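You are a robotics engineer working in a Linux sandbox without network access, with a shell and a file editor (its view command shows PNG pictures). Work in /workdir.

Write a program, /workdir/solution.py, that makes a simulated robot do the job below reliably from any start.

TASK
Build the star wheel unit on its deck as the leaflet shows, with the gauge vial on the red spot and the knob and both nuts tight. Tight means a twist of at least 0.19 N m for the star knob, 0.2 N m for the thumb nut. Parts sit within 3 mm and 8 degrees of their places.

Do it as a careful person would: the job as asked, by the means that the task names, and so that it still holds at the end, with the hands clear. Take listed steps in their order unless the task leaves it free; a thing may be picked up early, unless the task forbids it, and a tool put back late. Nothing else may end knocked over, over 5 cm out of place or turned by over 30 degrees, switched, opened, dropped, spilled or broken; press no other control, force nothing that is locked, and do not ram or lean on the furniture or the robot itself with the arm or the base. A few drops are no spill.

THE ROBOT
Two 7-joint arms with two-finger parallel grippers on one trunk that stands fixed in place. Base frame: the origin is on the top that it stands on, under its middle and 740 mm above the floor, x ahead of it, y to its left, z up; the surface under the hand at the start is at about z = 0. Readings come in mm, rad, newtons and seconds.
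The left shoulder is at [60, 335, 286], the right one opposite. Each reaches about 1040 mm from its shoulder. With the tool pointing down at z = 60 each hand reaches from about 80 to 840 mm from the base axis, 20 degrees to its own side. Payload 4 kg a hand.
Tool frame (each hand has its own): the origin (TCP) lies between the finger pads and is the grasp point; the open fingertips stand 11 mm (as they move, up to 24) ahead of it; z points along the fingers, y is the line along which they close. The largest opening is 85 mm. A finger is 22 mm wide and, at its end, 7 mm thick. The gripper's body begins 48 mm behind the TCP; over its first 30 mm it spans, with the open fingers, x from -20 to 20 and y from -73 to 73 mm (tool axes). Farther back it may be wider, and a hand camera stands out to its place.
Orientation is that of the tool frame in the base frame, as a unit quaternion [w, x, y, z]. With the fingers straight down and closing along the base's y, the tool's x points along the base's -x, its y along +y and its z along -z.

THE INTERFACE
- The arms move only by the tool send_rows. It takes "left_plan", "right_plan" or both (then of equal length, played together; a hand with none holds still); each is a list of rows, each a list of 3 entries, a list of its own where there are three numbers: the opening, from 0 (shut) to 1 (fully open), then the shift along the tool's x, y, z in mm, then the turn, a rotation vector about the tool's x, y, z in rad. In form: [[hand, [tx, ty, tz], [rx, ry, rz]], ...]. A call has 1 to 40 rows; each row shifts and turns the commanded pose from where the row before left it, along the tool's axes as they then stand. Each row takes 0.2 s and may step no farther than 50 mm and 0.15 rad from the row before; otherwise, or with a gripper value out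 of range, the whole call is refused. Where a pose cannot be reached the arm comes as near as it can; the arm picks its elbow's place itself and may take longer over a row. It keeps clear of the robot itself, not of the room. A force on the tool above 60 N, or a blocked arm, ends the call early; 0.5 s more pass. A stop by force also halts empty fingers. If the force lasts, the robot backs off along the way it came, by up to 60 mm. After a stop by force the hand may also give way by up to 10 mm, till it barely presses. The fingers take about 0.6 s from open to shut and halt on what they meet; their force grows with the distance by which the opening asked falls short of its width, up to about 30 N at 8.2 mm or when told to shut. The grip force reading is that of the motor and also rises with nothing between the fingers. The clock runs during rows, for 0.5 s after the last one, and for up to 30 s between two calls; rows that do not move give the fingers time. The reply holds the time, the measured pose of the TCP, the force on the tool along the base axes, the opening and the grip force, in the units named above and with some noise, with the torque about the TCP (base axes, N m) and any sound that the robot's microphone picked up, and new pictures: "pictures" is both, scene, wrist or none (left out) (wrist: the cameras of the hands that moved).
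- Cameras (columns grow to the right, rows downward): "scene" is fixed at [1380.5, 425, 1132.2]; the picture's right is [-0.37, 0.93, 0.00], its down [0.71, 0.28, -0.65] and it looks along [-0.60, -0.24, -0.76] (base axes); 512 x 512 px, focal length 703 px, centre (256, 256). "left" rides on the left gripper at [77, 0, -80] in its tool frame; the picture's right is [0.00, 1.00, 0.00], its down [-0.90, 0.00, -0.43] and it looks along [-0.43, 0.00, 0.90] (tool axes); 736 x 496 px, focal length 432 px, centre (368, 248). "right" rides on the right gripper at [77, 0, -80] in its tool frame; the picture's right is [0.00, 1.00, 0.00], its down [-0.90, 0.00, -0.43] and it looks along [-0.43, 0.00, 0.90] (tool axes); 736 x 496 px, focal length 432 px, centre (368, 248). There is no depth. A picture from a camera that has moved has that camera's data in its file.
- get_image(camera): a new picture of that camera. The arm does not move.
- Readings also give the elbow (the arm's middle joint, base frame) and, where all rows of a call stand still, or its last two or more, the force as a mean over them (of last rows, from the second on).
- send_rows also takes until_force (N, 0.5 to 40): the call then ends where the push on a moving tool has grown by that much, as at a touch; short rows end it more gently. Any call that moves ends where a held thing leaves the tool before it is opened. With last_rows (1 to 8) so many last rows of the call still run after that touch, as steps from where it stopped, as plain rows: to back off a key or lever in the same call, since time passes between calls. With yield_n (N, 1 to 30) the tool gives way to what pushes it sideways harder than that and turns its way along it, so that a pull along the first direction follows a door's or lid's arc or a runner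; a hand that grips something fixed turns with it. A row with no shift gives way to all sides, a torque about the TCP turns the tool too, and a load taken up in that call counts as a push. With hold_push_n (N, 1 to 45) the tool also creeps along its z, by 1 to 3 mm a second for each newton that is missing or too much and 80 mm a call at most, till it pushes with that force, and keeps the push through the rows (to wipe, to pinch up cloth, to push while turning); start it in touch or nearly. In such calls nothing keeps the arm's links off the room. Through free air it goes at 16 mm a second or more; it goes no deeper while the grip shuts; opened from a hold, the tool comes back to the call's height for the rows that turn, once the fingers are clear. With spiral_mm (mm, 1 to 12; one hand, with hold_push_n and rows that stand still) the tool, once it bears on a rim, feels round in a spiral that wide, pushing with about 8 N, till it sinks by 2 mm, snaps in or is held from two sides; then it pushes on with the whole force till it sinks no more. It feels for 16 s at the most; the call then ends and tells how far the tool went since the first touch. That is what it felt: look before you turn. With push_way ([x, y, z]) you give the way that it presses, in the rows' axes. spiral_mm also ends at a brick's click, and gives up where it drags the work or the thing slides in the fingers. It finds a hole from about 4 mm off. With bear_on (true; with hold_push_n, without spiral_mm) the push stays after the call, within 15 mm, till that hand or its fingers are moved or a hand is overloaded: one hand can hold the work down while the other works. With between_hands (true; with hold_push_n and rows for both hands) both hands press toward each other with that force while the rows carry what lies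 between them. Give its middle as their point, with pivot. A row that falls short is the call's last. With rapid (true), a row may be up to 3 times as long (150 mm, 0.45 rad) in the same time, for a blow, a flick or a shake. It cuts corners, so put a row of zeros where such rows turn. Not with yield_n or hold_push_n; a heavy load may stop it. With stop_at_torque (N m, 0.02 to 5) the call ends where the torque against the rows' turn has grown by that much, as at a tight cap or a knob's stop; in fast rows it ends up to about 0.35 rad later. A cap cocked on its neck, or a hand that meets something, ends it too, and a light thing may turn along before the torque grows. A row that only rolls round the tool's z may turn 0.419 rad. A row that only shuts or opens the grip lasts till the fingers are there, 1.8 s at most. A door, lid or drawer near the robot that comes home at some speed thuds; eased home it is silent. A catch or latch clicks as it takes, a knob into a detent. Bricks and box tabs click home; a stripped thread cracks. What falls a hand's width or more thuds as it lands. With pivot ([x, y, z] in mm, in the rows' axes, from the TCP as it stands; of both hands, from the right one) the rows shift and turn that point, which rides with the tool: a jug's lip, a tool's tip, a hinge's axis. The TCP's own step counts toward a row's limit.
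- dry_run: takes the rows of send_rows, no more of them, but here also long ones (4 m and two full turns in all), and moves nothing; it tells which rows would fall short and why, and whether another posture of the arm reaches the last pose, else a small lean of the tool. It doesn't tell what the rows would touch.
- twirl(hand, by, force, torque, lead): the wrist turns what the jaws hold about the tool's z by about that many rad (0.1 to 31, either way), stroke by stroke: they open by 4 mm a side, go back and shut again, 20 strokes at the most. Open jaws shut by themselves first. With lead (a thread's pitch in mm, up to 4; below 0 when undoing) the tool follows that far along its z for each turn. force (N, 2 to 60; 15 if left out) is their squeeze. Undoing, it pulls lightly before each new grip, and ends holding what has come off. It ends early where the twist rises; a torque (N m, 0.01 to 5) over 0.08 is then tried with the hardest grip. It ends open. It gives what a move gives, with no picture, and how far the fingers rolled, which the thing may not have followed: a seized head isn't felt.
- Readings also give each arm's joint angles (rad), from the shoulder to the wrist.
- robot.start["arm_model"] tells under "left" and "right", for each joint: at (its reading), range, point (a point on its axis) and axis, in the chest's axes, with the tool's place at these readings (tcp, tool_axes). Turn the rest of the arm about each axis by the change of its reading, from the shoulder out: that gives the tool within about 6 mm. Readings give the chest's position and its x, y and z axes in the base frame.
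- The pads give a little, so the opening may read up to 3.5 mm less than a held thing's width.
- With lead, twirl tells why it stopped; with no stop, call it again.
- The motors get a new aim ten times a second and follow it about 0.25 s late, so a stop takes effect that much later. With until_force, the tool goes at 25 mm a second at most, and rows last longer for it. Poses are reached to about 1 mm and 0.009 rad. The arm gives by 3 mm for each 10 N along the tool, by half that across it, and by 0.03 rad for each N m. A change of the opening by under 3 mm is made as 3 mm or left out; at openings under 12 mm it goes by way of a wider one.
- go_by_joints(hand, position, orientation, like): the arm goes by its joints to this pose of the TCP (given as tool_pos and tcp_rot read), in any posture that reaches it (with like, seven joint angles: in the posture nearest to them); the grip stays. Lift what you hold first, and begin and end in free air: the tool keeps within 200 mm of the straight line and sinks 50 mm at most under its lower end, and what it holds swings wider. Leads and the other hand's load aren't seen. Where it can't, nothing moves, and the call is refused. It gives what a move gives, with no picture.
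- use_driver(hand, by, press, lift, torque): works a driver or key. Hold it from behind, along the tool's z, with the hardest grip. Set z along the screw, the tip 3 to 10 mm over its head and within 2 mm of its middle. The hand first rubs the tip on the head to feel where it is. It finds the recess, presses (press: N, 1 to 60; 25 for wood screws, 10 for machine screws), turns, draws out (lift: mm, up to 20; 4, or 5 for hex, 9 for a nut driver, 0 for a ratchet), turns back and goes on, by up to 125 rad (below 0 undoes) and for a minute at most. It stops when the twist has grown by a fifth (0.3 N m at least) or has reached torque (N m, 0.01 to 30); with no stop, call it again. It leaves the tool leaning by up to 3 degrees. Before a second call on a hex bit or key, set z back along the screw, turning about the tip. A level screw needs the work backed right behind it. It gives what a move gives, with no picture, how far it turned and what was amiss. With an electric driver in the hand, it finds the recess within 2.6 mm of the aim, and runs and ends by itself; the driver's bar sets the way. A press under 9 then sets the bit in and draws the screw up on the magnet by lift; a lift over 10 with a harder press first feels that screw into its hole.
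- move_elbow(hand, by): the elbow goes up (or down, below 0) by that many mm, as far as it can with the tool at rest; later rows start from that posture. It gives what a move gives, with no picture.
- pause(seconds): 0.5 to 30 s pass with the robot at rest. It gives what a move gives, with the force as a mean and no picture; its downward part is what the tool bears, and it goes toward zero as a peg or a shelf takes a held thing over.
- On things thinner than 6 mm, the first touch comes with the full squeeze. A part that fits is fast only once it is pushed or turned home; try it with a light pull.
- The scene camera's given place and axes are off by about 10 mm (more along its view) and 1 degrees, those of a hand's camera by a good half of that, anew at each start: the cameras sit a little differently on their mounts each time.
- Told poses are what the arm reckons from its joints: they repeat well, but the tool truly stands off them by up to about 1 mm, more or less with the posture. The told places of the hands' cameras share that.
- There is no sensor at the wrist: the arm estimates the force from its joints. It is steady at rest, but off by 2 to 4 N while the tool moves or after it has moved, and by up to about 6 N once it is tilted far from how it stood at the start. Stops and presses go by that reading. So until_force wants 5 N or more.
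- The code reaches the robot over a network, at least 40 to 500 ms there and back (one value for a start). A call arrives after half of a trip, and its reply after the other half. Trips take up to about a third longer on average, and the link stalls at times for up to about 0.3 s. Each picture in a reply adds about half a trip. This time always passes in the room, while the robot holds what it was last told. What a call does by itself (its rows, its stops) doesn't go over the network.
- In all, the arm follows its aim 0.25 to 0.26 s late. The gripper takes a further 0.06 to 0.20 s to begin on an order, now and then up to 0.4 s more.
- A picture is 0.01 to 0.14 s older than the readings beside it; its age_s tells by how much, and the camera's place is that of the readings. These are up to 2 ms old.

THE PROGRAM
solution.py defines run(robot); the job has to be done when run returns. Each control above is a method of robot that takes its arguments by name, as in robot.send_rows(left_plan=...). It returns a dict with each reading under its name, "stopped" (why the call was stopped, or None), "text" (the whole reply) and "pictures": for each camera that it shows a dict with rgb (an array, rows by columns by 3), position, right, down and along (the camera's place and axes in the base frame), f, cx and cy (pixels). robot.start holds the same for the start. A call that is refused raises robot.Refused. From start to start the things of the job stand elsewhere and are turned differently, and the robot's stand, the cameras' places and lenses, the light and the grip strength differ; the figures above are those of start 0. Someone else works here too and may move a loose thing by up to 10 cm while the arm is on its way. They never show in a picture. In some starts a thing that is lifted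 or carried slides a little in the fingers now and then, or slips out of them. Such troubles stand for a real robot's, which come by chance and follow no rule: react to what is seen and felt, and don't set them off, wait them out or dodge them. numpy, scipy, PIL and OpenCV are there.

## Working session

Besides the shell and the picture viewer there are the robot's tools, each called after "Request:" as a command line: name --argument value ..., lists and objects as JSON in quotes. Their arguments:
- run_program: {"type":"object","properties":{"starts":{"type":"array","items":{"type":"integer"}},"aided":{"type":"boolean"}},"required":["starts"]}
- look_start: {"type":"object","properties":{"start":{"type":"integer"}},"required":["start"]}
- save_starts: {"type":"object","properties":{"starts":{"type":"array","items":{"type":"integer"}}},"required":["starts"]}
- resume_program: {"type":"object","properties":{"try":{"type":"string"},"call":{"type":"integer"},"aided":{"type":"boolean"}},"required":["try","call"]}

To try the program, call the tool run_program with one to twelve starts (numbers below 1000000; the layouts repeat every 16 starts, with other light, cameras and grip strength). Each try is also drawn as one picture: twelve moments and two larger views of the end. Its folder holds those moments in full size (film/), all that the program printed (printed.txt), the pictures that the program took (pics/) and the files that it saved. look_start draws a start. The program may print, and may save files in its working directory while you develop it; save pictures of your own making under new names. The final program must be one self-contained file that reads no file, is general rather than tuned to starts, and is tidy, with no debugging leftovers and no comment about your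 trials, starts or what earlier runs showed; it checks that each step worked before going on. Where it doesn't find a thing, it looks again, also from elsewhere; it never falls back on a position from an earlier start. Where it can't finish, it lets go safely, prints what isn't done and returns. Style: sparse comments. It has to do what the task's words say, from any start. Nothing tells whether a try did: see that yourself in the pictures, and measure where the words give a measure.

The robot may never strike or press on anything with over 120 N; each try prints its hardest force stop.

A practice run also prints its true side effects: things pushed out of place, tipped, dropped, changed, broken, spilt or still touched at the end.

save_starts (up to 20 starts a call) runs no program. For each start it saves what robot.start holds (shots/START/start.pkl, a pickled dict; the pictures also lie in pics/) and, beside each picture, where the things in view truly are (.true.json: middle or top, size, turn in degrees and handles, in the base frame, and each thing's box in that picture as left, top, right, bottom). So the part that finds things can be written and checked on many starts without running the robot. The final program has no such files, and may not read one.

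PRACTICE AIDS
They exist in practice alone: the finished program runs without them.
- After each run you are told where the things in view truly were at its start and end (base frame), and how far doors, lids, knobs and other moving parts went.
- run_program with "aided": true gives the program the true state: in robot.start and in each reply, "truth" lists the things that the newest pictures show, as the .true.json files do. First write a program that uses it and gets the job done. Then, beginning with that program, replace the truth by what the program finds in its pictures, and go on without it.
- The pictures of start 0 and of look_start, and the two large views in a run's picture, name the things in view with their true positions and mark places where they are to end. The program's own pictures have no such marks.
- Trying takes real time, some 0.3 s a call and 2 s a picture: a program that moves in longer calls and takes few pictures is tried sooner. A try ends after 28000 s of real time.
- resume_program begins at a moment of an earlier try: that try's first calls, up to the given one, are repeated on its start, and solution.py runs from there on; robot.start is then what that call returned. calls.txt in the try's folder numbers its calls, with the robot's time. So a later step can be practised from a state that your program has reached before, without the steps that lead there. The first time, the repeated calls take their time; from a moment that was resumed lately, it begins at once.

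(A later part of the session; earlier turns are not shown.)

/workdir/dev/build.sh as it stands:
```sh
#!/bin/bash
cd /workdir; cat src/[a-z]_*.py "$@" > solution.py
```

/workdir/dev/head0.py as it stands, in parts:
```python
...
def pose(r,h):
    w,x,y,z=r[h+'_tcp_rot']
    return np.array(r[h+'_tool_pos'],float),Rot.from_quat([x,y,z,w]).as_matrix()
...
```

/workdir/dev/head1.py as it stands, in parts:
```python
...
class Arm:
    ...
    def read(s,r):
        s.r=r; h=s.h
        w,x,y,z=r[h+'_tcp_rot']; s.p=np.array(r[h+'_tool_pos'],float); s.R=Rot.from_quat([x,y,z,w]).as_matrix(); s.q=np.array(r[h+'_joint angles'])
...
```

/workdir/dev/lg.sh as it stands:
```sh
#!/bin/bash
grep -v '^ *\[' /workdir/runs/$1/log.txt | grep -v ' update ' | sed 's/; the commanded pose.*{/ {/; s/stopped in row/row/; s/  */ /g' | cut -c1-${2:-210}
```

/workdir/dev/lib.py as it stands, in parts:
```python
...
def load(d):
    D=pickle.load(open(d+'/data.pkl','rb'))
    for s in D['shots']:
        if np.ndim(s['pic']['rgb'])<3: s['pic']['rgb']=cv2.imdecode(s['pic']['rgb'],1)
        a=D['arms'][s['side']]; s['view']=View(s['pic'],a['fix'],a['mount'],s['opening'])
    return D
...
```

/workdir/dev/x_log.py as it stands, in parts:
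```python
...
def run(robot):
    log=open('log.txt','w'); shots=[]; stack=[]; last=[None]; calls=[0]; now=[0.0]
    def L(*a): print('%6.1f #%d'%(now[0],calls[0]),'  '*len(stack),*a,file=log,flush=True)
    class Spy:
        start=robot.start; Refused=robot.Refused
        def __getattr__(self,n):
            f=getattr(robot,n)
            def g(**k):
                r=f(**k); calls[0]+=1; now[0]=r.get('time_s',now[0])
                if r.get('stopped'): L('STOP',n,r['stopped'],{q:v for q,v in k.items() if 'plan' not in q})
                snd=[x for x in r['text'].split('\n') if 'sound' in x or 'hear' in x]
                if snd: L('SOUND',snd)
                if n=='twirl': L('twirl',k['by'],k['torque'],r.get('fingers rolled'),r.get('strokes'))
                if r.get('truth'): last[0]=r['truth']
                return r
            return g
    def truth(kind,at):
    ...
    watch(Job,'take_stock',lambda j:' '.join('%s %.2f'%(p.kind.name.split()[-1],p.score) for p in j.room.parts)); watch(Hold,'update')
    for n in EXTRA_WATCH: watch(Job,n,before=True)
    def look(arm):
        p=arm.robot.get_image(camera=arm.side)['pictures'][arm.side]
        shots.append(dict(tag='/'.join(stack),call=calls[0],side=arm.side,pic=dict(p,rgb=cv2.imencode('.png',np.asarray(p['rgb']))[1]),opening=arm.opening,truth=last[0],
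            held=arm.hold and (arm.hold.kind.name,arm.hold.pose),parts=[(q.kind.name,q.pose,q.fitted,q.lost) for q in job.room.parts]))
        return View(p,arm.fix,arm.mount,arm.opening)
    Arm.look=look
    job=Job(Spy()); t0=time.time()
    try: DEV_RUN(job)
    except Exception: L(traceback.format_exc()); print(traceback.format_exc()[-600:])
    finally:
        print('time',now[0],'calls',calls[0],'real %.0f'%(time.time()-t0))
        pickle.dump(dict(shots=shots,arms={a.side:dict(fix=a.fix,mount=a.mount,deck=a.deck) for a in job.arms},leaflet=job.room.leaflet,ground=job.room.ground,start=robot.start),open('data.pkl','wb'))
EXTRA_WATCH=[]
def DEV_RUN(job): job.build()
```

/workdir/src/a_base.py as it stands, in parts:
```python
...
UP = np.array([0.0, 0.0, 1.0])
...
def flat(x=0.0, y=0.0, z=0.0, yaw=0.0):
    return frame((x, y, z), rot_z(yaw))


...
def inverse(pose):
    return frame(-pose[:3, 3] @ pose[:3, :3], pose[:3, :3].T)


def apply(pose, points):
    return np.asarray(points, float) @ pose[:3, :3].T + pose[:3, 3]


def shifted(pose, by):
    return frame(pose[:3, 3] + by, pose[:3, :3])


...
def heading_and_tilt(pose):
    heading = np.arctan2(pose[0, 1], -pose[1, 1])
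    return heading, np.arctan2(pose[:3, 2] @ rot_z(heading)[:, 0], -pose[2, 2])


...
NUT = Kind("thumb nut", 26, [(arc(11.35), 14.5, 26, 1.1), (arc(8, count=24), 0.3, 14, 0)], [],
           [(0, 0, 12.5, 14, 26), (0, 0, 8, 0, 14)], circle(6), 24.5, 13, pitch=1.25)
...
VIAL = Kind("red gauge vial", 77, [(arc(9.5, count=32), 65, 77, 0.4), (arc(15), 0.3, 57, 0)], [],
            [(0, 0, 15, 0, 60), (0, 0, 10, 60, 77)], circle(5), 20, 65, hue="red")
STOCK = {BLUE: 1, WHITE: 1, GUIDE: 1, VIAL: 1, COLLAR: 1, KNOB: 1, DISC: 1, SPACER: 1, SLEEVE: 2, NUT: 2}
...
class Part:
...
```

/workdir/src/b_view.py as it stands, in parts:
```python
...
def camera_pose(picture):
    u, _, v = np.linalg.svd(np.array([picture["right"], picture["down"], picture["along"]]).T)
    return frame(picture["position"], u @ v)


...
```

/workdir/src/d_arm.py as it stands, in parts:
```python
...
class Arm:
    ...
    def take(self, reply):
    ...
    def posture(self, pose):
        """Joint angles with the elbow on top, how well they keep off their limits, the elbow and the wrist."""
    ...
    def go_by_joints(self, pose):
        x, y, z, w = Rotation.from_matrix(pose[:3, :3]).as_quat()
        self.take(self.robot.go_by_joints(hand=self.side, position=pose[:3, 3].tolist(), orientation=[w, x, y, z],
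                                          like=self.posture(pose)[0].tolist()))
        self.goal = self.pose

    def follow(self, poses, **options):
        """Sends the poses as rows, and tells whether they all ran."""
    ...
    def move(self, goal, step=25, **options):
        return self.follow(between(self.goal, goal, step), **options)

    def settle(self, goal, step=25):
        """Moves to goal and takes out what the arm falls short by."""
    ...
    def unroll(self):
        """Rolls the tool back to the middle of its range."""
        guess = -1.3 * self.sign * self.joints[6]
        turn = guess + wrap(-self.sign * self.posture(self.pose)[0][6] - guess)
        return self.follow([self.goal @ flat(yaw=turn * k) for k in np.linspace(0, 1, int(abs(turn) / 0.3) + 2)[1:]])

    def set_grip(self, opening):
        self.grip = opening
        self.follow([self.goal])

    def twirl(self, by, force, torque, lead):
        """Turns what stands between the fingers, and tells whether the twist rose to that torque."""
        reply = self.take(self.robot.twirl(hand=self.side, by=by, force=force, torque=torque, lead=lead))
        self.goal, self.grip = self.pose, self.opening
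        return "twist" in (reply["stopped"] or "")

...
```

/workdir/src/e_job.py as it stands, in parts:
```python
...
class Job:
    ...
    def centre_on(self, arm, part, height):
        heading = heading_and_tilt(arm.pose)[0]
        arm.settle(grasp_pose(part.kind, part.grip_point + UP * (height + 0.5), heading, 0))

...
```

View /tmp/m.png

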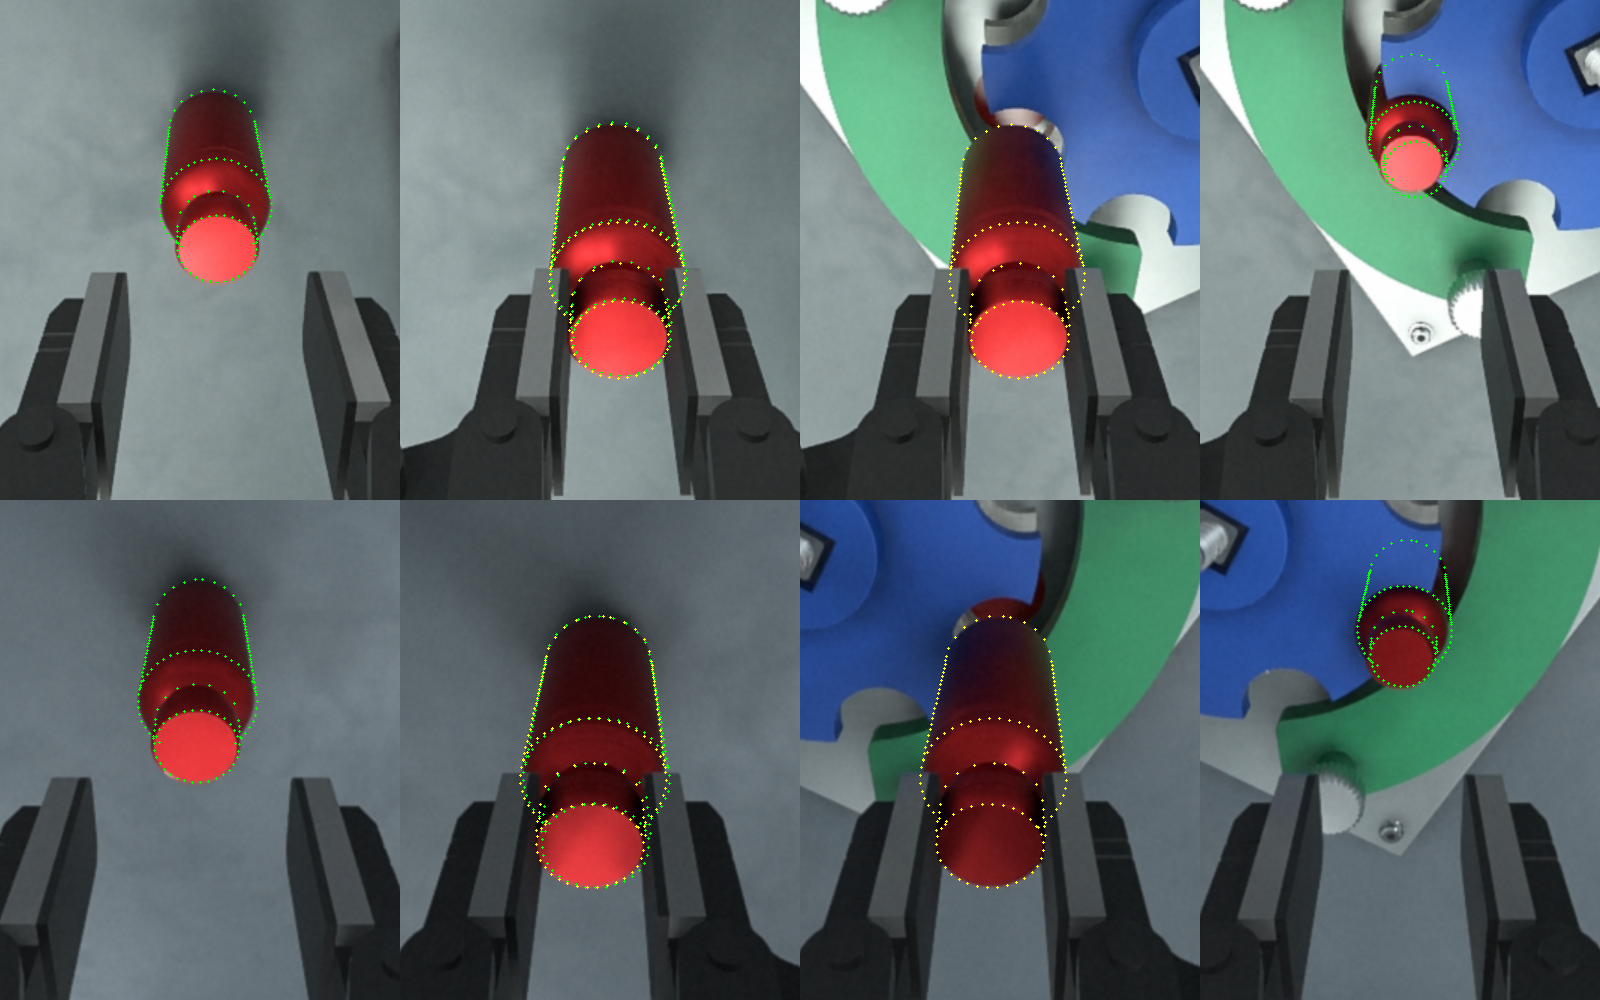

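```bash
cd /workdir; cat > /tmp/t.py <<'EOF'
exec(open('/workdir/dev/lib.py').read())
np.set_printoptions(precision=4)
for d in('017_start33','017_start40'):
  D=load('/workdir/runs/'+d)
  S=[s for s in D['shots']]
  i=next(i for i,s in enumerate(S) if s['held'] and s['held'][0]==VIAL.name)
  for s in S[i-2:i+1]:
    v=s['view']; print(s['tag'],v.tool[:3,3],heading_and_tilt(v.tool),v.tool[:3,2],apply(v.tool@S[i]['held'][1],(0,0,38.5)),[ (t['centre'],t['tilt']) for t in s['truth'] if t['name']==VIAL.name],s['pic'].get('age_s'))
  print({k:v for k,v in s['pic'].items() if k!='rgb'}); print(D['arms']['left']['mount']); print(D['arms']['left']['fix']);print(S[i]['held'][1])
  print(D['start']['left_tcp_rot'],D['start']['left_tool_pos'])
EOF
python3 /tmp/t.py
```

```text
fetch/close_look [658.709  200.2017 123.2292] (np.float64(-0.2152366236338546), np.float64(0.0022989795625235803)) [ 0.0037  0.006  -1.    ] [657.2829 200.1271  71.2926] [([656.0, 199.0, 39.0], 0)] 0.053
fetch [657.6708 200.6123  89.8349] (np.float64(-0.21535503554205296), np.float64(-0.0017754035856127187)) [-0.0019 -0.0003 -1.    ] [655.957  200.2126  37.9084] [([656.0, 199.0, 39.0], 0)] 0.048
place/lower/check_hold [553.3477  65.3888 169.4441] (np.float64(-0.5243219085126497), np.float64(-0.0031727733674029985)) [-0.0001  0.0061 -1.    ] [551.6829  65.8288 117.5164] [([552.0, 65.0, 118.0], 0)] 0.036
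{'position': array([619. ,  26.6, 248.6]), 'right': array([-0.5001, -0.8659, -0.0034]), 'down': array([-0.7812,  0.4495,  0.4332]), 'along': array([-0.3737,  0.2193, -0.9013]), 'f': 432.0, 'cx': 368.0, 'cy': 248.0, 'age_s': 0.036}
[[  0.0006  -0.9026  -0.4304  76.    ]
 [  1.      -0.0003   0.0019   0.3   ]
 [ -0.0018  -0.4304   0.9026 -79.4   ]
 [  0.       0.       0.       1.    ]]
[[ 1.     -0.0022  0.0057 -3.9663]
 [ 0.0022  1.      0.0026 -3.2168]
 [-0.0057 -0.0026  1.     -8.9677]
 [ 0.      0.      0.      1.    ]]
[[ 0.8953 -0.4454 -0.001  -1.4563]
 [-0.4454 -0.8954  0.0008  0.6925]
 [-0.0013 -0.0002 -1.     90.4297]
 [ 0.      0.      0.      1.    ]]
[0.0, 0.0, 1.0, 0.0] [414.8, 198.2, 324.9]
fetch/close_look [401.6816 467.2536 122.9529] (np.float64(0.37331419342495237), np.float64(0.0006015208265045808)) [ 0.0009 -0.0006 -1.    ] [403.6564 467.4077  71.9819] [([404.0, 466.0, 39.0], 0)] 0.125
fetch [401.1153 467.3306  89.6623] (np.float64(0.38263902709732345), np.float64(0.00048398519162874616)) [ 0.0005  0.0001 -1.    ] [403.0686 467.5366  38.6907] [([404.0, 467.0, 39.0], 1)] 0.128
place/lower/check_hold [285.5974  53.1786 169.4006] (np.float64(-1.038533356176151), np.float64(0.011750781301453465)) [ 0.0154 -0.0046 -0.9999] [286.869   51.069  118.4506] [([287.0, 51.0, 118.0], 1)] 0.126
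{'position': array([323.5, -13.7, 249.7]), 'right': array([-0.8622, -0.5066, -0.0112]), 'down': array([-0.4635,  0.7796,  0.4212]), 'along': array([-0.2046,  0.3683, -0.9069]), 'f': 432.0, 'cx': 368.0, 'cy': 248.0, 'age_s': 0.126}
[[ -0.0011  -0.902   -0.4318  77.8   ]
 [  1.      -0.0009  -0.0007   0.4   ]
 [  0.0002  -0.4318   0.902  -79.4   ]
 [  0.       0.       0.       1.    ]]
[[ 1.      0.0016  0.0002  1.6791]
 [-0.0016  1.      0.0058 -3.2874]
 [-0.0002 -0.0058  1.      0.4694]
 [ 0.      0.      0.      1.    ]]
[[ 0.9877  0.1564  0.0067  1.6046]
 [ 0.1565 -0.9876 -0.0156  1.1334]
 [ 0.0042  0.0164 -0.9999 89.4671]
 [ 0.      0.      0.      1.    ]]
[0.0, 0.0, 1.0, 0.0] [433.3, 154.0, 360.0]
```

```bash
cd /workdir; python3 - <<'EOF'
s=open('dev/x_log.py').read()
s=s.replace("""                if r.get('truth'): last[0]=r['truth']
""","""                if r.get('truth'): last[0]=r['truth']
                trace.append((calls[0],n,k,{q:v for q,v in r.items() if q not in('text','truth','pictures')}))
""")
s=s.replace("shots=[]; stack=[];","shots=[]; trace=[]; stack=[];")
s=s.replace("held=arm.hold and (arm.hold.kind.name,arm.hold.pose),","pose=arm.pose,held=arm.hold and (arm.hold.kind.name,arm.hold.pose),")
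s=s.replace("pickle.dump(dict(shots=shots,","pickle.dump(dict(shots=shots,trace=trace,")
s=s.replace("    job=Job(Spy()); t0=time.time()\n","""    global LOG; LOG=L
    if RESUME:
        D=pickle.load(open('/workdir/runs/%s/data.pkl'%RESUME[0],'rb')); Spy.start=robot.start=D['start']; calls[0]=RESUME[1]
    job=Job(Spy()); t0=time.time()
    if RESUME:
        r=job.robot.pause(seconds=.5); s=[s for s in D['shots'] if s['call']<=RESUME[1]][-1]; KN={k.name:k for k in STOCK}
        for a in job.arms:
            a.take(r); a.goal=a.pose; a.grip=a.opening; a.fix=D['arms'][a.side]['fix']; a.deck=job.room.deck=D['arms'][a.side]['deck']
            if a.side==s['side']: job.active=a
        job.room.leaflet=D['leaflet']; job.room.ground=D['ground']; job.room.parts=[Part(KN[n],p,fitted=f,lost=l) for n,p,f,l in s['parts']]
""")
s=s.replace("EXTRA_WATCH=[]","EXTRA_WATCH=[]; RESUME=None")
open('dev/x_log.py','w').write(s)
EOF
cat > dev/x_e1.py <<'EOF'
RESUME=('017_start33',77)
def DEV_RUN(job):
    arm=job.arms[1]
    def st(t):
        LOG(t,'pos',arm.pose[:3,3],'ht',np.array(heading_and_tilt(arm.pose)),'q',arm.joints,'elbow',arm.elbow,'nominal',arm.posture(arm.pose)[2])
    def mount(a):
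        p=job.robot.get_image(camera=a.side)['pictures'][a.side]; m=inverse(a.pose)@camera_pose(p); d=inverse(a.mount)@m
        a.take(job.robot.pause(seconds=.5)); m2=inverse(a.pose)@camera_pose(p)
        LOG('mount',a.side,m[:3,3],m2[:3,3],'start',a.mount[:3,3],Rotation.from_matrix(d[:3,:3]).as_rotvec()*1000)
    st('begin'); mount(arm); mount(job.arms[0])
    for i in range(3):
        r=arm.take(job.robot.move_elbow(hand='right',by=150)); arm.goal=arm.pose; st('elbow up'); LOG(r['text'][-200:].replace('\n','|'))
    mount(arm)
    arm.move(shifted(arm.goal,UP*150)); st('up'); mount(arm)
    for k in range(4):
        arm.follow([arm.goal@flat(yaw=-.25*k) for k in(1,2)]); st('roll'); 
    mount(arm)
    for k in range(4):
        arm.follow([arm.goal@flat(yaw=.25*k) for k in(1,2)]); st('roll back')
    for i in range(2):
        r=arm.take(job.robot.move_elbow(hand='right',by=150)); arm.goal=arm.pose; st('elbow up')
    arm.go_by_joints(arm.pose); st('by joints'); mount(arm)
    for k in range(4):
        arm.move(shifted(arm.goal,(-40,20,0))); st('shift')
    mount(arm)
    LOG(job.robot.dry_run(right_plan=[[1,[0,0,10],[0,0,0]]]))
EOF
dev/build.sh dev/x_log.py dev/x_e1.py
```

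```text
(no output)
```

Request:
resume_program --try "017_start33" --call 77 --aided true

```text
start 33: the program ran to its end; ended at 222 s after 35 calls; force stops 0; side effects: none; picture: runs/018_start33/film.png
truly, at the start (base frame, mm): bronze collar middle [510.0, 202.0, 5.0], turned -87.0 degrees; white star wheel middle [804.0, 126.0, 11.0], turned 154.0 degrees; black spacer middle [283.0, 251.0, 7.0], turned -42.0 degrees; blue star wheel middle [835.0, -47.0, 11.0], turned 174.0 degrees; curved guide middle [236.0, -125.0, 6.0], turned -173.0 degrees; red gauge vial middle [656.0, 199.0, 39.0], turned 145.0 degrees; clamp disc middle [532.0, -132.0, 5.0], turned 71.0 degrees; steel sleeve middle [560.0, 184.0, 11.0], turned 75.0 degrees; steel sleeve middle [259.0, -220.0, 11.0], turned 34.0 degrees; star knob middle [305.0, 18.0, 14.0], turned 54.0 degrees; thumb nut middle [405.0, -37.0, 13.0], turned -44.0 degrees; thumb nut middle [177.0, -18.0, 13.0], turned 76.0 degrees; leaflet middle [609.0, -290.0, 133.0], turned 179.0 degrees
truly, at the end (base frame, mm): bronze collar middle [550.0, -1.0, 17.0], turned -31.0 degrees; white star wheel middle [804.0, 126.0, 11.0], turned 154.0 degrees; black spacer middle [283.0, 251.0, 7.0], turned -42.0 degrees; blue star wheel middle [835.0, -47.0, 11.0], turned 174.0 degrees; curved guide middle [236.0, -125.0, 6.0], turned -173.0 degrees; red gauge vial middle [656.0, 199.0, 39.0], turned 145.0 degrees; clamp disc middle [532.0, -132.0, 5.0], turned 71.0 degrees; steel sleeve middle [560.0, 184.0, 11.0], turned 75.0 degrees; steel sleeve middle [259.0, -220.0, 11.0], turned 34.0 degrees; star knob middle [305.0, 18.0, 14.0], turned 54.0 degrees; thumb nut middle [405.0, -37.0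, 13.0], turned -44.0 degrees
time 221.4 calls 112 real 23
```

```bash
cd /workdir; dev/lg.sh 018_start33 330
```

```text
 188.9 #78 begin pos [550.1 -2.7 154.7] ht [1.31 0.5 ] q [-0.16 0.85 -0.96 1.62 0.54 0.62 0.44] elbow [ 368.1 -386.9 568. ] nominal [ 286.7 -236.61 627.67]
 190.1 #80 mount right [ 77.03 0.11 -80.12] [ 76.98 0.11 -80.03] start [ 76.74 0.11 -80.05] [ 3. -0.49 0.11]
 191.4 #82 mount left [ 77.45 -0.04 -79.09] [ 77.45 -0.14 -79.09] start [ 76. 0.3 -79.4] [-1.04 -3.2 -0.09]
 194.2 #83 elbow up pos [550.5 -2.7 154.9] ht [1.31 0.49] q [ 0.19 0.65 -0.32 1.63 -0.35 0.59 1.16] elbow [ 310.2 -288.2 622.1] nominal [ 286.91 -236.61 627.53]
 194.2 #83 |right_elbow: [310.2, -288.2, 622.1]|right hand out of reach, approached as far as the arm can: row 1|chest position: [0.0, -0.1, 285.7]|chest axes: [[1.0, 0.0, 0.0], [0.0, 1.0, 0.0], [0.0, 0.0, 1.0]]
 195.6 #84 elbow up pos [550.4 -2.7 154.8] ht [1.31 0.49] q [ 0.35 0.62 -0.06 1.64 -0.6 0.65 1.36] elbow [ 293.2 -251. 627. ] nominal [ 286.89 -236.6 627.53]
 195.6 #84 |right_elbow: [293.2, -251.0, 627.0]|right hand out of reach, approached as far as the arm can: row 1|chest position: [0.0, -0.1, 285.7]|chest axes: [[1.0, 0.0, 0.0], [0.0, 1.0, 0.0], [0.0, 0.0, 1.0]]
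 196.5 #85 elbow up pos [550.5 -2.8 154.7] ht [1.31 0.49] q [ 0.35 0.62 -0.06 1.64 -0.6 0.65 1.36] elbow [ 293.2 -251. 627. ] nominal [ 287. -236.62 627.47]
 196.5 #85 |right_elbow: [293.2, -251.0, 627.0]|right hand out of reach, approached as far as the arm can: row 1|chest position: [0.0, -0.1, 285.7]|chest axes: [[1.0, 0.0, 0.0], [0.0, 1.0, 0.0], [0.0, 0.0, 1.0]]
 197.8 #87 mount right [ 76.98 0.1 -80.16] [ 76.98 0.1 -80.16] start [ 76.74 0.11 -80.05] [ 2.68 -0.42 1.39]
 199.6 #88 up pos [550.1 -3.5 306. ] ht [1.31 0.5 ] q [ 0.41 0.45 0.04 1.4 -0.48 1.03 1.13] elbow [ 229.9 -261. 664. ] nominal [ 229.98 -260.13 664.23]
 200.8 #90 mount right [ 76.85 0.09 -79.87] [ 76.98 0.06 -80.61] start [ 76.74 0.11 -80.05] [ 2.16 -1.46 -0.79]
 201.9 #91 roll pos [550.6 -2.6 305.2] ht [1.76 0.45] q [ 0.17 0.48 -0.34 1.39 -0.26 0.97 1.47] elbow [ 251. -302.1 659.9] nominal [ 231.06 -259.83 663.69]
 202.9 #92 roll pos [550.9 -3.9 305.2] ht [2.25 0.31] q [-0.05 0.56 -0.73 1.38 0.02 0.95 1.76] elbow [ 278.8 -347. 645.3] nominal [ 231.66 -260.61 663.56]
 204.0 #93 roll pos [550.4 -3.7 304.5] ht [2.81 0.04] q [-0.12 0.61 -0.9 1.37 0.18 0.96 2.16] elbow [ 295. -365.9 633.1] nominal [ 231.42 -260.02 663.56]
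 205.9 #94 STOP send_rows row 2 (right hand): the arm was blocked (upper arm on something outside) {}
 205.9 #94 roll pos [548.9 -1.2 304.8] ht [-3.1 -0.17] q [-0.18 0.67 -1.05 1.38 0.33 0.97 2.38] elbow [ 309. -384.1 621.1] nominal [ 228.94 -259.66 664.61]
 207.2 #96 mount right [ 76.67 -0.01 -79.91] [ 76.57 0.08 -79.85] start [ 76.74 0.11 -80.05] [-0.61 0.6 2.13]
 208.2 #97 roll back pos [548.8 -1.5 305.5] ht [2.62 0.12] q [-0.01 0.54 -0.68 1.38 -0. 0.95 2.12] elbow [ 271.8 -339. 649. ] nominal [ 228.43 -259.46 664.8 ]
 209.2 #98 roll back pos [549. -1.8 304.2] ht [2.08 0.37] q [ 0.21 0.47 -0.28 1.4 -0.29 0.97 1.83] elbow [ 247.1 -295.9 660.9] nominal [ 229.63 -259.8 664.32]
 210.2 #99 roll back pos [548.7 -1.7 304.5] ht [1.6 0.48] q [ 0.46 0.45 0.11 1.42 -0.52 1.02 1.49] elbow [ 225.2 -253.1 665.1] nominal [ 227.48 -260.22 665.36]
 211.2 #100 roll back pos [549.3 -1.3 304.1] ht [1.17 0.5 ] q [ 0.71 0.47 0.5 1.42 -0.72 1.11 1.13] elbow [ 210.9 -209. 659. ] nominal [ 229. -259.86 664.62]
 212.7 #101 elbow up pos [548.7 -1.5 304.7] ht [1.17 0.5 ] q [ 0.5 0.45 0.16 1.41 -0.55 1.03 1.01] elbow [ 223.1 -248.1 665.1] nominal [ 228.22 -259.95 664.98]
 213.6 #102 elbow up pos [548.7 -1.4 304.4] ht [1.17 0.5 ] q [ 0.5 0.45 0.16 1.41 -0.55 1.03 1.02] elbow [ 223. -247. 664.9] nominal [ 228.31 -259.87 664.93]
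 214.9 #103 by joints pos [548.5 -1.4 304.3] ht [1.17 0.5 ] q [ 0.37 0.45 -0.03 1.41 -0.44 1. 0.94] elbow [ 232.1 -268.2 664.9] nominal [ 228.17 -259.9 664.99]
 216.1 #105 mount right [ 77.11 0.43 -80.31] [ 77.06 0.66 -80.24] start [ 76.74 0.11 -80.05] [ 2.24 -1.31 1.15]
 217.2 #106 shift pos [508.1 18.6 304.3] ht [1.17 0.5 ] q [ 0.44 0.38 -0.04 1.51 -0.43 0.93 0.88] elbow [ 204.9 -268. 676. ] nominal [ 200.31 -258.79 675.96]
 218.1 #107 shift pos [468.5 39.1 304.5] ht [1.17 0.5 ] q [ 0.51 0.33 -0.05 1.59 -0.4 0.87 0.8 ] elbow [ 180.9 -267.9 684. ] nominal [ 175.34 -258.69 684.03]
 219.1 #108 shift pos [428.5 58.3 304.2] ht [1.17 0.5 ] q [ 0.59 0.28 -0.07 1.66 -0.37 0.82 0.7 ] elbow [ 160. -270. 690.] nominal [ 152.57 -260.32 690.22]
 220.1 #109 shift pos [388.3 78.7 304.2] ht [1.17 0.5 ] q [ 0.68 0.24 -0.08 1.72 -0.33 0.77 0.58] elbow [ 142.2 -271. 694. ] nominal [ 133.12 -262.03 694.47]
 221.4 #111 mount right [ 76.82 0.21 -80.22] [ 76.64 -0.13 -80.41] start [ 76.74 0.11 -80.05] [ 2.16 -1.46 0.87]
 221.4 #112 {'stopped': None, 'text': 'every row is in reach', 'every row is in reach': '', 'truth': [{'name': 'bronze collar', 'centre': [550.0, -1.0, 17.0], 'size': [42.0, 42.0, 10.0], 'yaw': -31.0, 'tilt': 0, 'foot_top_z': [12.0, 22.0]}, {'name': 'white star wheel', 'centre': [804.0, 126.0, 11.0], 'size': [127.0, 127.0, 22.0]
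```

```bash
cd /workdir; cat > dev/x_e2.py <<'EOF'
RESUME=('017_start32',340)
def DEV_RUN(job):
    arm=job.arms[1]; part=next(p for p in job.room.parts if p.kind is NUT and p.fitted)
    def yaw():
        r=job.robot.get_image(camera='right'); return [t['yaw'] for t in r['truth'] if t['name']==NUT.name and t['centre'][2]>40]
    def tq(n):
        T=[]
        for i in range(n): arm.take(job.robot.pause(seconds=.5)); T.append(arm.reply['right_wrist_torque'][2])
        return np.array([np.mean(T),np.std(T)])
    job.centre_on(arm,part,0); LOG('yaw',yaw(),'rest',tq(10))
    for by,f,t in[(2,20,.25)]*3+[(2,20,.3)]*3+[(1.2,60,.25)]*3+[(2,20,.5)]*2:
        s=arm.twirl(by,f,t,1.25); e=arm.elbow-arm.posture(arm.pose)[2]; q=arm.joints; arm.unroll(); job.centre_on(arm,part,0); LOG(by,f,t,s,yaw(),e,q)
    for z in(0,-3):
        job.centre_on(arm,part,z); t0=tq(10); arm.set_grip(0); LOG('z',z,'open',t0,'shut',tq(10),arm.reply['right_grasp_force'],arm.opening)
        for i in range(3):
            arm.follow([arm.goal@flat(yaw=.03*k) for k in(1,2,3)]); LOG('  ',arm.reply['right_wrist_torque'][2],tq(10))
        arm.set_grip(37); arm.unroll(); LOG(yaw())
EOF
dev/build.sh dev/x_log.py dev/x_e2.py
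```

```text
(no output)
```

Request:
resume_program --try "017_start32" --call 340 --aided true

```text
start 32: the program ran to its end; ended at 1093 s after 206 calls; force stops 0; side effects: none; picture: runs/019_start32/film.png
truly, at the start (base frame, mm): bronze collar middle [422.0, 167.0, 5.0], turned 73.0 degrees; white star wheel middle [902.0, 132.0, 11.0], turned -136.0 degrees; black spacer middle [487.0, -104.0, 7.0], turned -53.0 degrees; blue star wheel middle [816.0, -66.0, 11.0], turned 97.0 degrees; curved guide middle [248.0, -192.0, 6.0], turned 30.0 degrees; red gauge vial middle [927.0, -84.0, 39.0], turned 123.0 degrees; clamp disc middle [185.0, 112.0, 5.0], turned 0.0 degrees; steel sleeve middle [617.0, -121.0, 11.0], turned 154.0 degrees; steel sleeve middle [299.0, 40.0, 11.0], turned 170.0 degrees; star knob middle [185.0, 9.0, 14.0], turned 163.0 degrees; thumb nut middle [487.0, 146.0, 13.0], turned 126.0 degrees; thumb nut middle [343.0, 91.0, 13.0], turned -3.0 degrees; leaflet middle [614.0, -256.0, 133.0], turned 179.0 degrees
truly, at the end (base frame, mm): bronze collar middle [600.0, 0.0, 17.0], turned 50.0 degrees; white star wheel middle [600.0, 0.0, 33.0], turned -90.0 degrees; black spacer middle [600.0, -1.0, 51.0], turned -96.0 degrees; blue star wheel middle [600.0, 0.0, 69.0], turned -1.0 degrees; curved guide middle [600.0, 82.0, 40.0], turned -180.0 degrees; clamp disc middle [185.0, 112.0, 5.0], turned 0.0 degrees; steel sleeve middle [528.0, 75.0, 23.0], turned 74.0 degrees; steel sleeve middle [672.0, 74.0, 23.0], turned -124.0 degrees; star knob middle [185.0, 9.0, 14.0], turned 163.0 degrees; thumb nut middle [528.0, 75.0, 59.0], turned 41.0 degrees; thumb nut middle [343.0, 91.0, 13.0], turned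 -3.0 degrees; leaflet middle [614.0, -256.0, 133.0], turned 179.0 degrees
time 1093.0 calls 546 real 376
```

```bash
cd /workdir; dev/lg.sh 019_start32 230 | grep -v STOP
```

```text
 766.9 #353 yaw [46.0] rest [0.11 0.01]
 778.8 #354 twirl 2 0.25 0.035 2
 782.9 #360 2 20 0.25 True [45.0] [ 68.14 -71.85 -27.65] [ 0.45 1.02 -0.62 1.08 0.56 1.19 -0.56]
 796.9 #361 twirl 2 0.25 0.681 2
 801.5 #367 2 20 0.25 True [45.0] [ 56.63 -60.15 -18.6 ] [ 0.49 0.99 -0.5 1.1 0.45 1.15 -1.06]
 814.0 #368 twirl 2 0.25 0.035 2
 818.2 #374 2 20 0.25 True [45.0] [ 103.38 -102.13 -67.56] [ 0.34 1.14 -0.98 1.08 0.88 1.32 -0.74]
 830.3 #375 twirl 2 0.3 0.192 2
 834.5 #381 2 20 0.3 True [44.0] [ 113.7 -110.3 -82.4] [ 0.31 1.17 -1.08 1.09 0.97 1.36 -0.81]
 847.0 #382 twirl 2 0.3 0.035 2
 851.3 #388 2 20 0.3 True [44.0] [ 113.47 -109.29 -82.02] [ 0.32 1.17 -1.07 1.09 0.98 1.36 -0.82]
 869.8 #389 twirl 2 0.3 2.007 3
 875.5 #395 2 20 0.3 False [43.0] [-3.55 3.97 -0.32] [ 0.74 0.93 0.07 1.11 -0.07 1.1 -2.02]
 889.2 #396 twirl 1.2 0.25 0.017 2
 890.9 #399 1.2 60 0.25 True [43.0] [ 90.53 -90.44 -49.07] [ 0.38 1.08 -0.83 1.09 0.76 1.26 -0.7 ]
 908.3 #400 twirl 1.2 0.25 1.204 3
 913.5 #406 1.2 60 0.25 False [42.0] [ 25.13 -28.55 -3.91] [ 0.61 0.95 -0.21 1.11 0.18 1.1 -1.41]
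 927.3 #407 twirl 1.2 0.25 0.035 2
 929.1 #410 1.2 60 0.25 True [42.0] [ 74.48 -77.68 -32.98] [ 0.43 1.04 -0.68 1.09 0.62 1.2 -0.67]
 938.0 #411 twirl 2 0.5 2.007 2
 943.7 #417 2 20 0.5 False [41.0] [-1.38 0.99 0.27] [ 0.73 0.93 0.05 1.11 -0.04 1.1 -1.98]
 952.5 #418 twirl 2 0.5 2.007 2
 958.1 #424 2 20 0.5 False [41.0] [ 5.6 -6.13 0.4 ] [ 0.71 0.93 -0.01 1.12 0.01 1.09 -2. ]
 985.8 #449 z 0 open [0.11 0.01] shut [0.11 0.05] 21.0 24.8
 998.5 #460 0.34 [0.17 0.07]
1011.1 #471 0.2 [0.1 0.04]
1023.7 #482 0.14 [0.03 0.03]
1025.8 #485 [41.0]
1053.3 #510 z -3 open [0.14 0. ] shut [0.12 0.05] 20.2 24.8
1065.9 #521 0.24 [0.12 0.06]
1078.5 #532 0.05 [-0.08 0.05]
1091.0 #543 0.22 [0.13 0.06]
1093.0 #546 [41.0]
```

```bash
cd /workdir; head -12 runs/014_start8/printed.txt | cut -c1-220; grep probe runs/013_start8/printed.txt | cut -c1-160; dev/lg.sh 017_start40 | grep "twirl \|height_over" | grep -v STOP | cut -c1-150
```

```text
rest (np.float64(0.14), np.float64(0.005)) [(-68.0, [275.0, 122.0, 59.0])] ['stopped', 'text', 'time_s', 'left_tool_pos', 'left_tcp_rot', 'left_ft_force', 'left_mean force', 'left_wrist_torque', 'left_opening', 'left_gra
37 0.1 True turn 0.601 (np.float64(0.185), np.float64(0.009)) 0.08 (np.float64(0.082), np.float64(0.008)) 
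37 0.2 True turn 0.604 (np.float64(0.178), np.float64(0.011)) 0.16 (np.float64(0.162), np.float64(0.004)) 
37 0.3 True turn 0.603 (np.float64(0.057), np.float64(0.004)) 0.1 (np.float64(0.103), np.float64(0.004)) 
37 0.4 True turn 0.596 (np.float64(0.065), np.float64(0.005)) 0.05 (np.float64(0.055), np.float64(0.005)) 
37 0.6 True turn 0.596 (np.float64(-0.068), np.float64(0.004)) 0.09 (np.float64(0.095), np.float64(0.005)) 
0 0.1 False turn 0.010 (np.float64(0.163), np.float64(0.149)) 0.08 (np.float64(0.05), np.float64(0.134)) [(-67.0, [275.0, 122.0, 59.0])]
0 0.2 False turn 0.064 (np.float64(-0.01), np.float64(0.094)) 0.17 (np.float64(0.048), np.float64(0.078)) [(-67.0, [275.0, 122.0, 59.0])]
0 0.3 False turn 0.217 (np.float64(0.053), np.float64(0.171)) 0.13 (np.float64(0.2), np.float64(0.078)) [(-68.0, [275.0, 122.0, 59.0])]
0 0.4 False turn 0.349 (np.float64(0.175), np.float64(0.09)) 0.25 (np.float64(0.388), np.float64(0.114)) [(-71.0, [275.0, 122.0, 59.0])]
0 0.6 False turn 0.447 (np.float64(0.2), np.float64(0.087)) 0.27 (np.float64(0.165), np.float64(0.084)) [(-75.0, [275.0, 122.0, 59.0])]
the twist at the wrist rose to the torque asked for 0.017 2 1000.1 [(-77.0, [275.0, 122.0, 59.0])] ight_joint angles: [0.955, 0.716, -0.271, 1.625, 0.241, 0.824, -0.353]
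  probe turn 0.000 tq [-0.01, -0.33, 0.31] [-0.78  1.03 -0.73] 42.4 [(-68.0, 59.0)] []
  probe turn 0.038 tq [0.25, -0.01, 0.18] [-0.3   0.37 -0.74] 42.8 [(-70.0, 59.0)] []
  probe turn 0.075 tq [-0.15, -0.13, 0.46] [-0.81 -0.23  0.03] 42.8 [(-71.0, 59.0)] []
  probe turn 0.112 tq [0.33, 0.09, 0.31] [-0.62 -0.62 -0.3 ] 42.9 [(-73.0, 59.0)] []
  probe turn 0.151 tq [0.29, -0.19, 0.41] [-0.52 -1.42 -0.4 ] 42.8 [(-74.0, 59.0)] []
  probe turn 0.195 tq [0.4, -0.08, 0.2] [-1.   -0.63 -1.57] 42.9 [(-76.0, 59.0)] []
  probe turn 0.231 tq [0.04, -0.1, 0.16] [-0.67 -1.   -0.8 ] 42.4 [(-76.0, 59.0)] []
  probe turn 0.337 tq [-0.23, -0.04, 0.35] [ 0.06  0.28 -1.51] 43.0 [(-76.0, 59.0)] []
  probe turn 0.442 tq [-0.29, -0.08, 0.27] [ 0.06 -0.12 -2.11] 42.9 [(-76.0, 59.0)] []
  probe turn 0.539 tq [0.0, -0.18, 0.12] [-0.14 -0.97 -2.61] 43.0 [(-76.0, 59.0)] []
  probe turn 0.640 tq [0.21, 0.02, 0.14] [-0.51 -0.91 -2.73] 42.9 [(-76.0, 59.0)] []
  probe turn 0.000 tq [0.3, 0.13, 0.01] [-0.61 -1.92  3.27] 42.4 [(-65.0, 105.0)] []
  probe turn 0.026 tq [0.36, 0.16, 0.58] [-0.3  -2.8   2.78] 43.0 [(-66.0, 105.0)] []
  probe turn 0.066 tq [0.38, -0.13, 0.42] [-0.79 -3.16  2.71] 43.1 [(-69.0, 105.0)] []
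  probe turn 0.090 tq [0.3, -0.24, 1.12] [ 0.78 -1.71  2.31] 42.5 [(-69.0, 105.0)] []
  probe turn 0.127 tq [0.28, -0.04, 1.03] [ 0.   -2.54  2.78] 41.4 [(-69.0, 105.0)] []
  probe turn 0.172 tq [0.23, -0.01, 0.8] [ 1.35 -1.56  1.01] 40.4 [(-69.0, 105.0)] []
  probe turn 0.220 tq [0.02, -0.05, 0.6] [ 0.51 -1.53 -0.25] 39.9 [(-69.0, 105.0)] []
  probe turn 0.304 tq [0.14, 0.15, 1.01] [ 0.76 -1.4  -0.16] 37.6 [(-69.0, 105.0)] []
  probe turn 0.399 tq [-0.1, 0.0, 1.55] [ 1.23 -0.16  0.4 ] 40.8 [(-69.0, 105.0)] []
  probe turn 0.502 tq [0.21, -0.01, 1.32] [ 1.1  -1.    0.24] 42.9 [(-69.0, 105.0)] []
  probe turn 0.610 tq [-0.02, -0.1, 1.22] [ 0.82 -0.7   0.65] 42.8 [(-69.0, 105.0)] []
 518.8 #270 twirl 7 0.3 6.999 4
 520.1 #272 height_over_seat left thumb nut [275.2 -22.03 58.73] -1 TRUE [275.0, -22.0, 65.0] yaw 73.0 tilt 0 -> 6.10 
 588.2 #277 twirl 31 0.3 16.406 6
 592.0 #279 height_over_seat left thumb nut [275.2 -22.03 58.73] -1 TRUE [275.0, -22.0, 62.0] yaw -146.0 tilt 0 -> 2.93 
 665.1 #283 twirl 31 0.3 14.835 7
 666.9 #285 height_over_seat left thumb nut [275.2 -22.03 58.73] -1 TRUE [275.0, -22.0, 59.0] yaw 96.0 tilt 0 -> 0.14 
 679.9 #290 twirl 1.2 0.5 1.204 2
 708.3 #293 twirl 1.2 0.3 1.204 4
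 721.9 #298 twirl 1.2 0.5 1.204 2
 732.6 #301 twirl 1.2 0.3 1.204 2
 746.0 #307 twirl 1.2 0.5 1.204 2
 765.5 #313 twirl 1.2 0.3 0.035 2
 848.1 #346 twirl 7 0.3 6.999 4
 849.7 #348 height_over_seat right thumb nut [275.88 123.14 59.2 ] 55 TRUE [275.0, 122.0, 65.0] yaw -88.0 tilt 0 -> 6.27 
 917.8 #353 twirl 31 0.3 16.057 6
 921.4 #355 height_over_seat right thumb nut [275.88 123.14 59.2 ] 55 TRUE [275.0, 122.0, 62.0] yaw 70.0 tilt 0 -> 3.42 
 996.3 #360 twirl 31 0.3 14.94 7
 998.4 #362 height_over_seat right thumb nut [275.88 123.14 59.2 ] 55 TRUE [275.0, 122.0, 59.0] yaw -68.0 tilt 0 -> 0.25 
1010.5 #366 twirl 1.2 0.5 1.204 2
1026.2 #369 twirl 1.2 0.3 0.017 2
1057.7 #383 twirl 1.2 0.5 1.204 2
1076.7 #389 twirl 1.2 0.3 0.367 2
1237.0 #477 twirl 7 0.3 6.999 4
1238.5 #479 height_over_seat right star knob [350.69 50.9 104.2 ] 55 TRUE [350.0, 50.0, 112.0] yaw -112.0 tilt 0 -> 8.28 
1309.0 #484 twirl 31 0.3 16.232 6
1312.8 #486 height_over_seat right star knob [350.69 50.9 104.2 ] 102 TRUE [350.0, 50.0, 108.0] yaw 37.0 tilt 0 -> 3.82 
1388.8 #491 twirl 31 0.3 14.224 7
1390.2 #493 height_over_seat right star knob [350.69 50.9 104.2 ] 98 TRUE [350.0, 50.0, 105.0] yaw -68.0 tilt 0 -> 1.09 
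1406.2 #496 twirl 1.2 0.5 0.017 2
1421.8 #499 twirl 1.2 0.3 0.017 2
```

```bash
cd /workdir; cat > dev/x_e2.py <<'EOF'
RESUME=('017_start32',340)
def DEV_RUN(job):
    arm=job.arms[1]; part=next(p for p in job.room.parts if p.kind is NUT and p.fitted)
    def yaw():
        r=job.robot.get_image(camera='right'); return [t['yaw'] for t in r['truth'] if t['name']==NUT.name and t['centre'][2]>40]
    def back():
        arm.set_grip(37); arm.unroll(); arm.take(job.robot.move_elbow(hand='right',by=150)); arm.goal=arm.pose; job.centre_on(arm,part,0)
    back(); LOG('yaw',yaw())
    for i in range(2):
        s=arm.twirl(6,60,.6,1.25); back(); LOG('twirl6',s,yaw())
    for step,n in((.1,8),(.4,3),(.4,3)):
        arm.follow([arm.goal@flat(yaw=-.3),arm.goal@flat(yaw=-.6)]); arm.set_grip(0)
        arm.follow([arm.goal@flat(yaw=step*k) for k in range(1,n+1)]); t=arm.reply['right_wrist_torque'][2]; back(); LOG('rows',step,t,yaw())
    arm.set_grip(0); arm.follow([arm.goal]*3); LOG('pull',arm.force,arm.reply['right_grasp_force']); z=arm.pose[2,3]
    for i in range(9):
        arm.follow([shifted(arm.goal,UP*1.5)]); LOG('  ',arm.pose[2,3]-z,arm.reply['right_ft_force'],arm.opening)
    arm.set_grip(37); LOG(yaw())
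EOF
dev/build.sh dev/x_log.py dev/x_e2.py
```

```text
(no output)
```

Request:
resume_program --try "017_start32" --call 340 --aided true

```text
start 32: the program ran to its end; ended at 863 s after 60 calls; force stops 0; side effects: none; picture: runs/020_start32/film.png
truly, at the start (base frame, mm): bronze collar middle [422.0, 167.0, 5.0], turned 73.0 degrees; white star wheel middle [902.0, 132.0, 11.0], turned -136.0 degrees; black spacer middle [487.0, -104.0, 7.0], turned -53.0 degrees; blue star wheel middle [816.0, -66.0, 11.0], turned 97.0 degrees; curved guide middle [248.0, -192.0, 6.0], turned 30.0 degrees; red gauge vial middle [927.0, -84.0, 39.0], turned 123.0 degrees; clamp disc middle [185.0, 112.0, 5.0], turned 0.0 degrees; steel sleeve middle [617.0, -121.0, 11.0], turned 154.0 degrees; steel sleeve middle [299.0, 40.0, 11.0], turned 170.0 degrees; star knob middle [185.0, 9.0, 14.0], turned 163.0 degrees; thumb nut middle [487.0, 146.0, 13.0], turned 126.0 degrees; thumb nut middle [343.0, 91.0, 13.0], turned -3.0 degrees; leaflet middle [614.0, -256.0, 133.0], turned 179.0 degrees
truly, at the end (base frame, mm): white star wheel middle [600.0, 0.0, 33.0], turned -90.0 degrees; blue star wheel middle [600.0, 0.0, 69.0], turned -1.0 degrees; curved guide middle [600.0, 82.0, 40.0], turned -180.0 degrees; clamp disc middle [185.0, 112.0, 5.0], turned 0.0 degrees; steel sleeve middle [528.0, 75.0, 23.0], turned 74.0 degrees; star knob middle [185.0, 9.0, 14.0], turned 163.0 degrees; thumb nut middle [528.0, 75.0, 59.0], turned 41.0 degrees; thumb nut middle [343.0, 91.0, 13.0], turned -3.0 degrees; leaflet middle [614.0, -256.0, 133.0], turned 179.0 degrees
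time 862.3 calls 400 real 95
```

```bash
cd /workdir; dev/lg.sh 020_start32 230 | grep -v STOP
```

```text
 759.6 #347 yaw [46.0]
 783.0 #348 twirl 6 0.6 6.004 3
 790.8 #354 twirl6 False [43.0]
 816.2 #355 twirl 6 0.6 6.004 3
 823.1 #360 twirl6 False [42.0]
 832.2 #368 rows 0.1 -0.02 [42.0]
 840.4 #376 rows 0.4 0.12 [41.0]
 850.8 #387 rows 0.4 0.05 [41.0]
 853.3 #389 pull [-1.73 2.65 -0.44] 21.4
 854.3 #390 0.0 [-0.5, 4.7, -3.5] 24.8
 855.1 #391 0.0 [0.0, 5.0, -5.4] 24.8
 855.9 #392 0.0 [1.4, 5.8, -8.9] 24.8
 856.7 #393 0.0 [2.3, 6.5, -10.6] 24.8
 857.6 #394 0.0 [2.6, 7.2, -13.1] 24.8
 858.4 #395 0.0 [3.5, 7.7, -14.6] 24.8
 859.2 #396 0.20000000000000284 [4.2, 8.2, -17.5] 24.8
 860.1 #397 1.2999999999999972 [3.2, 8.9, -17.7] 24.8
 860.9 #398 2.0 [3.2, 7.8, -18.1] 24.8
 862.3 #400 [41.0]
```

```bash
cd /workdir; cat > dev/x_e2.py <<'EOF'
RESUME=('017_start32',340)
def DEV_RUN(job):
    arm=job.arms[1]; part=next(p for p in job.room.parts if p.kind is NUT and p.fitted)
    def yaw():
        r=job.robot.get_image(camera='right'); return [t['yaw'] for t in r['truth'] if t['name']==NUT.name and t['centre'][2]>40]
    def back():
        arm.set_grip(37); arm.unroll(); arm.take(job.robot.move_elbow(hand='right',by=150)); arm.goal=arm.pose; job.centre_on(arm,part,0)
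    back(); LOG('yaw',yaw()); base=arm.goal
    for step,n in[(.4,2)]*7+[(.15,5)]*3+[(.03,20)]*2:
        arm.set_grip(33); arm.settle(base@flat(yaw=-.4)); arm.set_grip(0)
        arm.follow([arm.goal@flat(yaw=step*k) for k in range(1,n+1)]); t=arm.reply['right_wrist_torque'][2]; LOG('rows',step,t,arm.force,yaw())
    for i in range(3):
        s=arm.twirl(1.2,60,.6,1.25); back(); LOG('twirl',s,yaw())
EOF
dev/build.sh dev/x_log.py dev/x_e2.py
```

```text
(no output)
```

Request:
resume_program --try "017_start32" --call 340 --aided true

```text
start 32: the program ran to its end; ended at 904 s after 120 calls; force stops 0; side effects: none; picture: runs/021_start32/film.png
truly, at the start (base frame, mm): bronze collar middle [422.0, 167.0, 5.0], turned 73.0 degrees; white star wheel middle [902.0, 132.0, 11.0], turned -136.0 degrees; black spacer middle [487.0, -104.0, 7.0], turned -53.0 degrees; blue star wheel middle [816.0, -66.0, 11.0], turned 97.0 degrees; curved guide middle [248.0, -192.0, 6.0], turned 30.0 degrees; red gauge vial middle [927.0, -84.0, 39.0], turned 123.0 degrees; clamp disc middle [185.0, 112.0, 5.0], turned 0.0 degrees; steel sleeve middle [617.0, -121.0, 11.0], turned 154.0 degrees; steel sleeve middle [299.0, 40.0, 11.0], turned 170.0 degrees; star knob middle [185.0, 9.0, 14.0], turned 163.0 degrees; thumb nut middle [487.0, 146.0, 13.0], turned 126.0 degrees; thumb nut middle [343.0, 91.0, 13.0], turned -3.0 degrees; leaflet middle [614.0, -256.0, 133.0], turned 179.0 degrees
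truly, at the end (base frame, mm): white star wheel middle [600.0, 0.0, 33.0], turned -90.0 degrees; blue star wheel middle [600.0, 0.0, 69.0], turned -1.0 degrees; curved guide middle [600.0, 82.0, 40.0], turned -180.0 degrees; clamp disc middle [185.0, 112.0, 5.0], turned 0.0 degrees; steel sleeve middle [528.0, 75.0, 23.0], turned 74.0 degrees; star knob middle [185.0, 9.0, 14.0], turned 163.0 degrees; thumb nut middle [528.0, 75.0, 59.0], turned 39.0 degrees; thumb nut middle [343.0, 91.0, 13.0], turned -3.0 degrees; leaflet middle [614.0, -256.0, 133.0], turned 179.0 degrees
time 903.6 calls 460 real 137
```

```bash
cd /workdir; dev/lg.sh 021_start32 230 | grep -v STOP
```

```text
 759.6 #347 yaw [46.0]
 767.4 #355 rows 0.4 0.31 [-0.8 1.7 -1.1] [44.0]
 775.9 #363 rows 0.4 0.22 [-0.3 -0.5 -0.8] [43.0]
 784.5 #371 rows 0.4 0.19 [-0.5 -0.5 -0.8] [43.0]
 792.8 #379 rows 0.4 0.21 [-1.5 -1.8 1.1] [42.0]
 801.3 #387 rows 0.4 0.33 [-0.3 1.7 0.1] [42.0]
 809.6 #395 rows 0.4 0.39 [-2.3 0. 0.5] [42.0]
 816.3 #401 rows 0.4 0.3 [ 0.2 -0.1 -0.2] [42.0]
 825.0 #409 rows 0.15 0.41 [0.3 0.7 0.7] [42.0]
 832.6 #416 rows 0.15 0.39 [ 0.4 -0.5 -1.7] [41.0]
 838.3 #421 rows 0.15 0.36 [ 0.6 0.2 -0.5] [41.0]
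 848.3 #427 rows 0.03 0.28 [-0.1 -0.2 -0.3] [41.0]
 857.9 #433 rows 0.03 0.14 [-2.6 2.2 0.6] [40.0]
 865.9 #434 twirl 1.2 0.6 1.204 2
 872.7 #442 twirl False [40.0]
 880.7 #443 twirl 1.2 0.6 1.204 2
 888.8 #451 twirl False [40.0]
 896.9 #452 twirl 1.2 0.6 1.204 2
 903.6 #460 twirl False [39.0]
```

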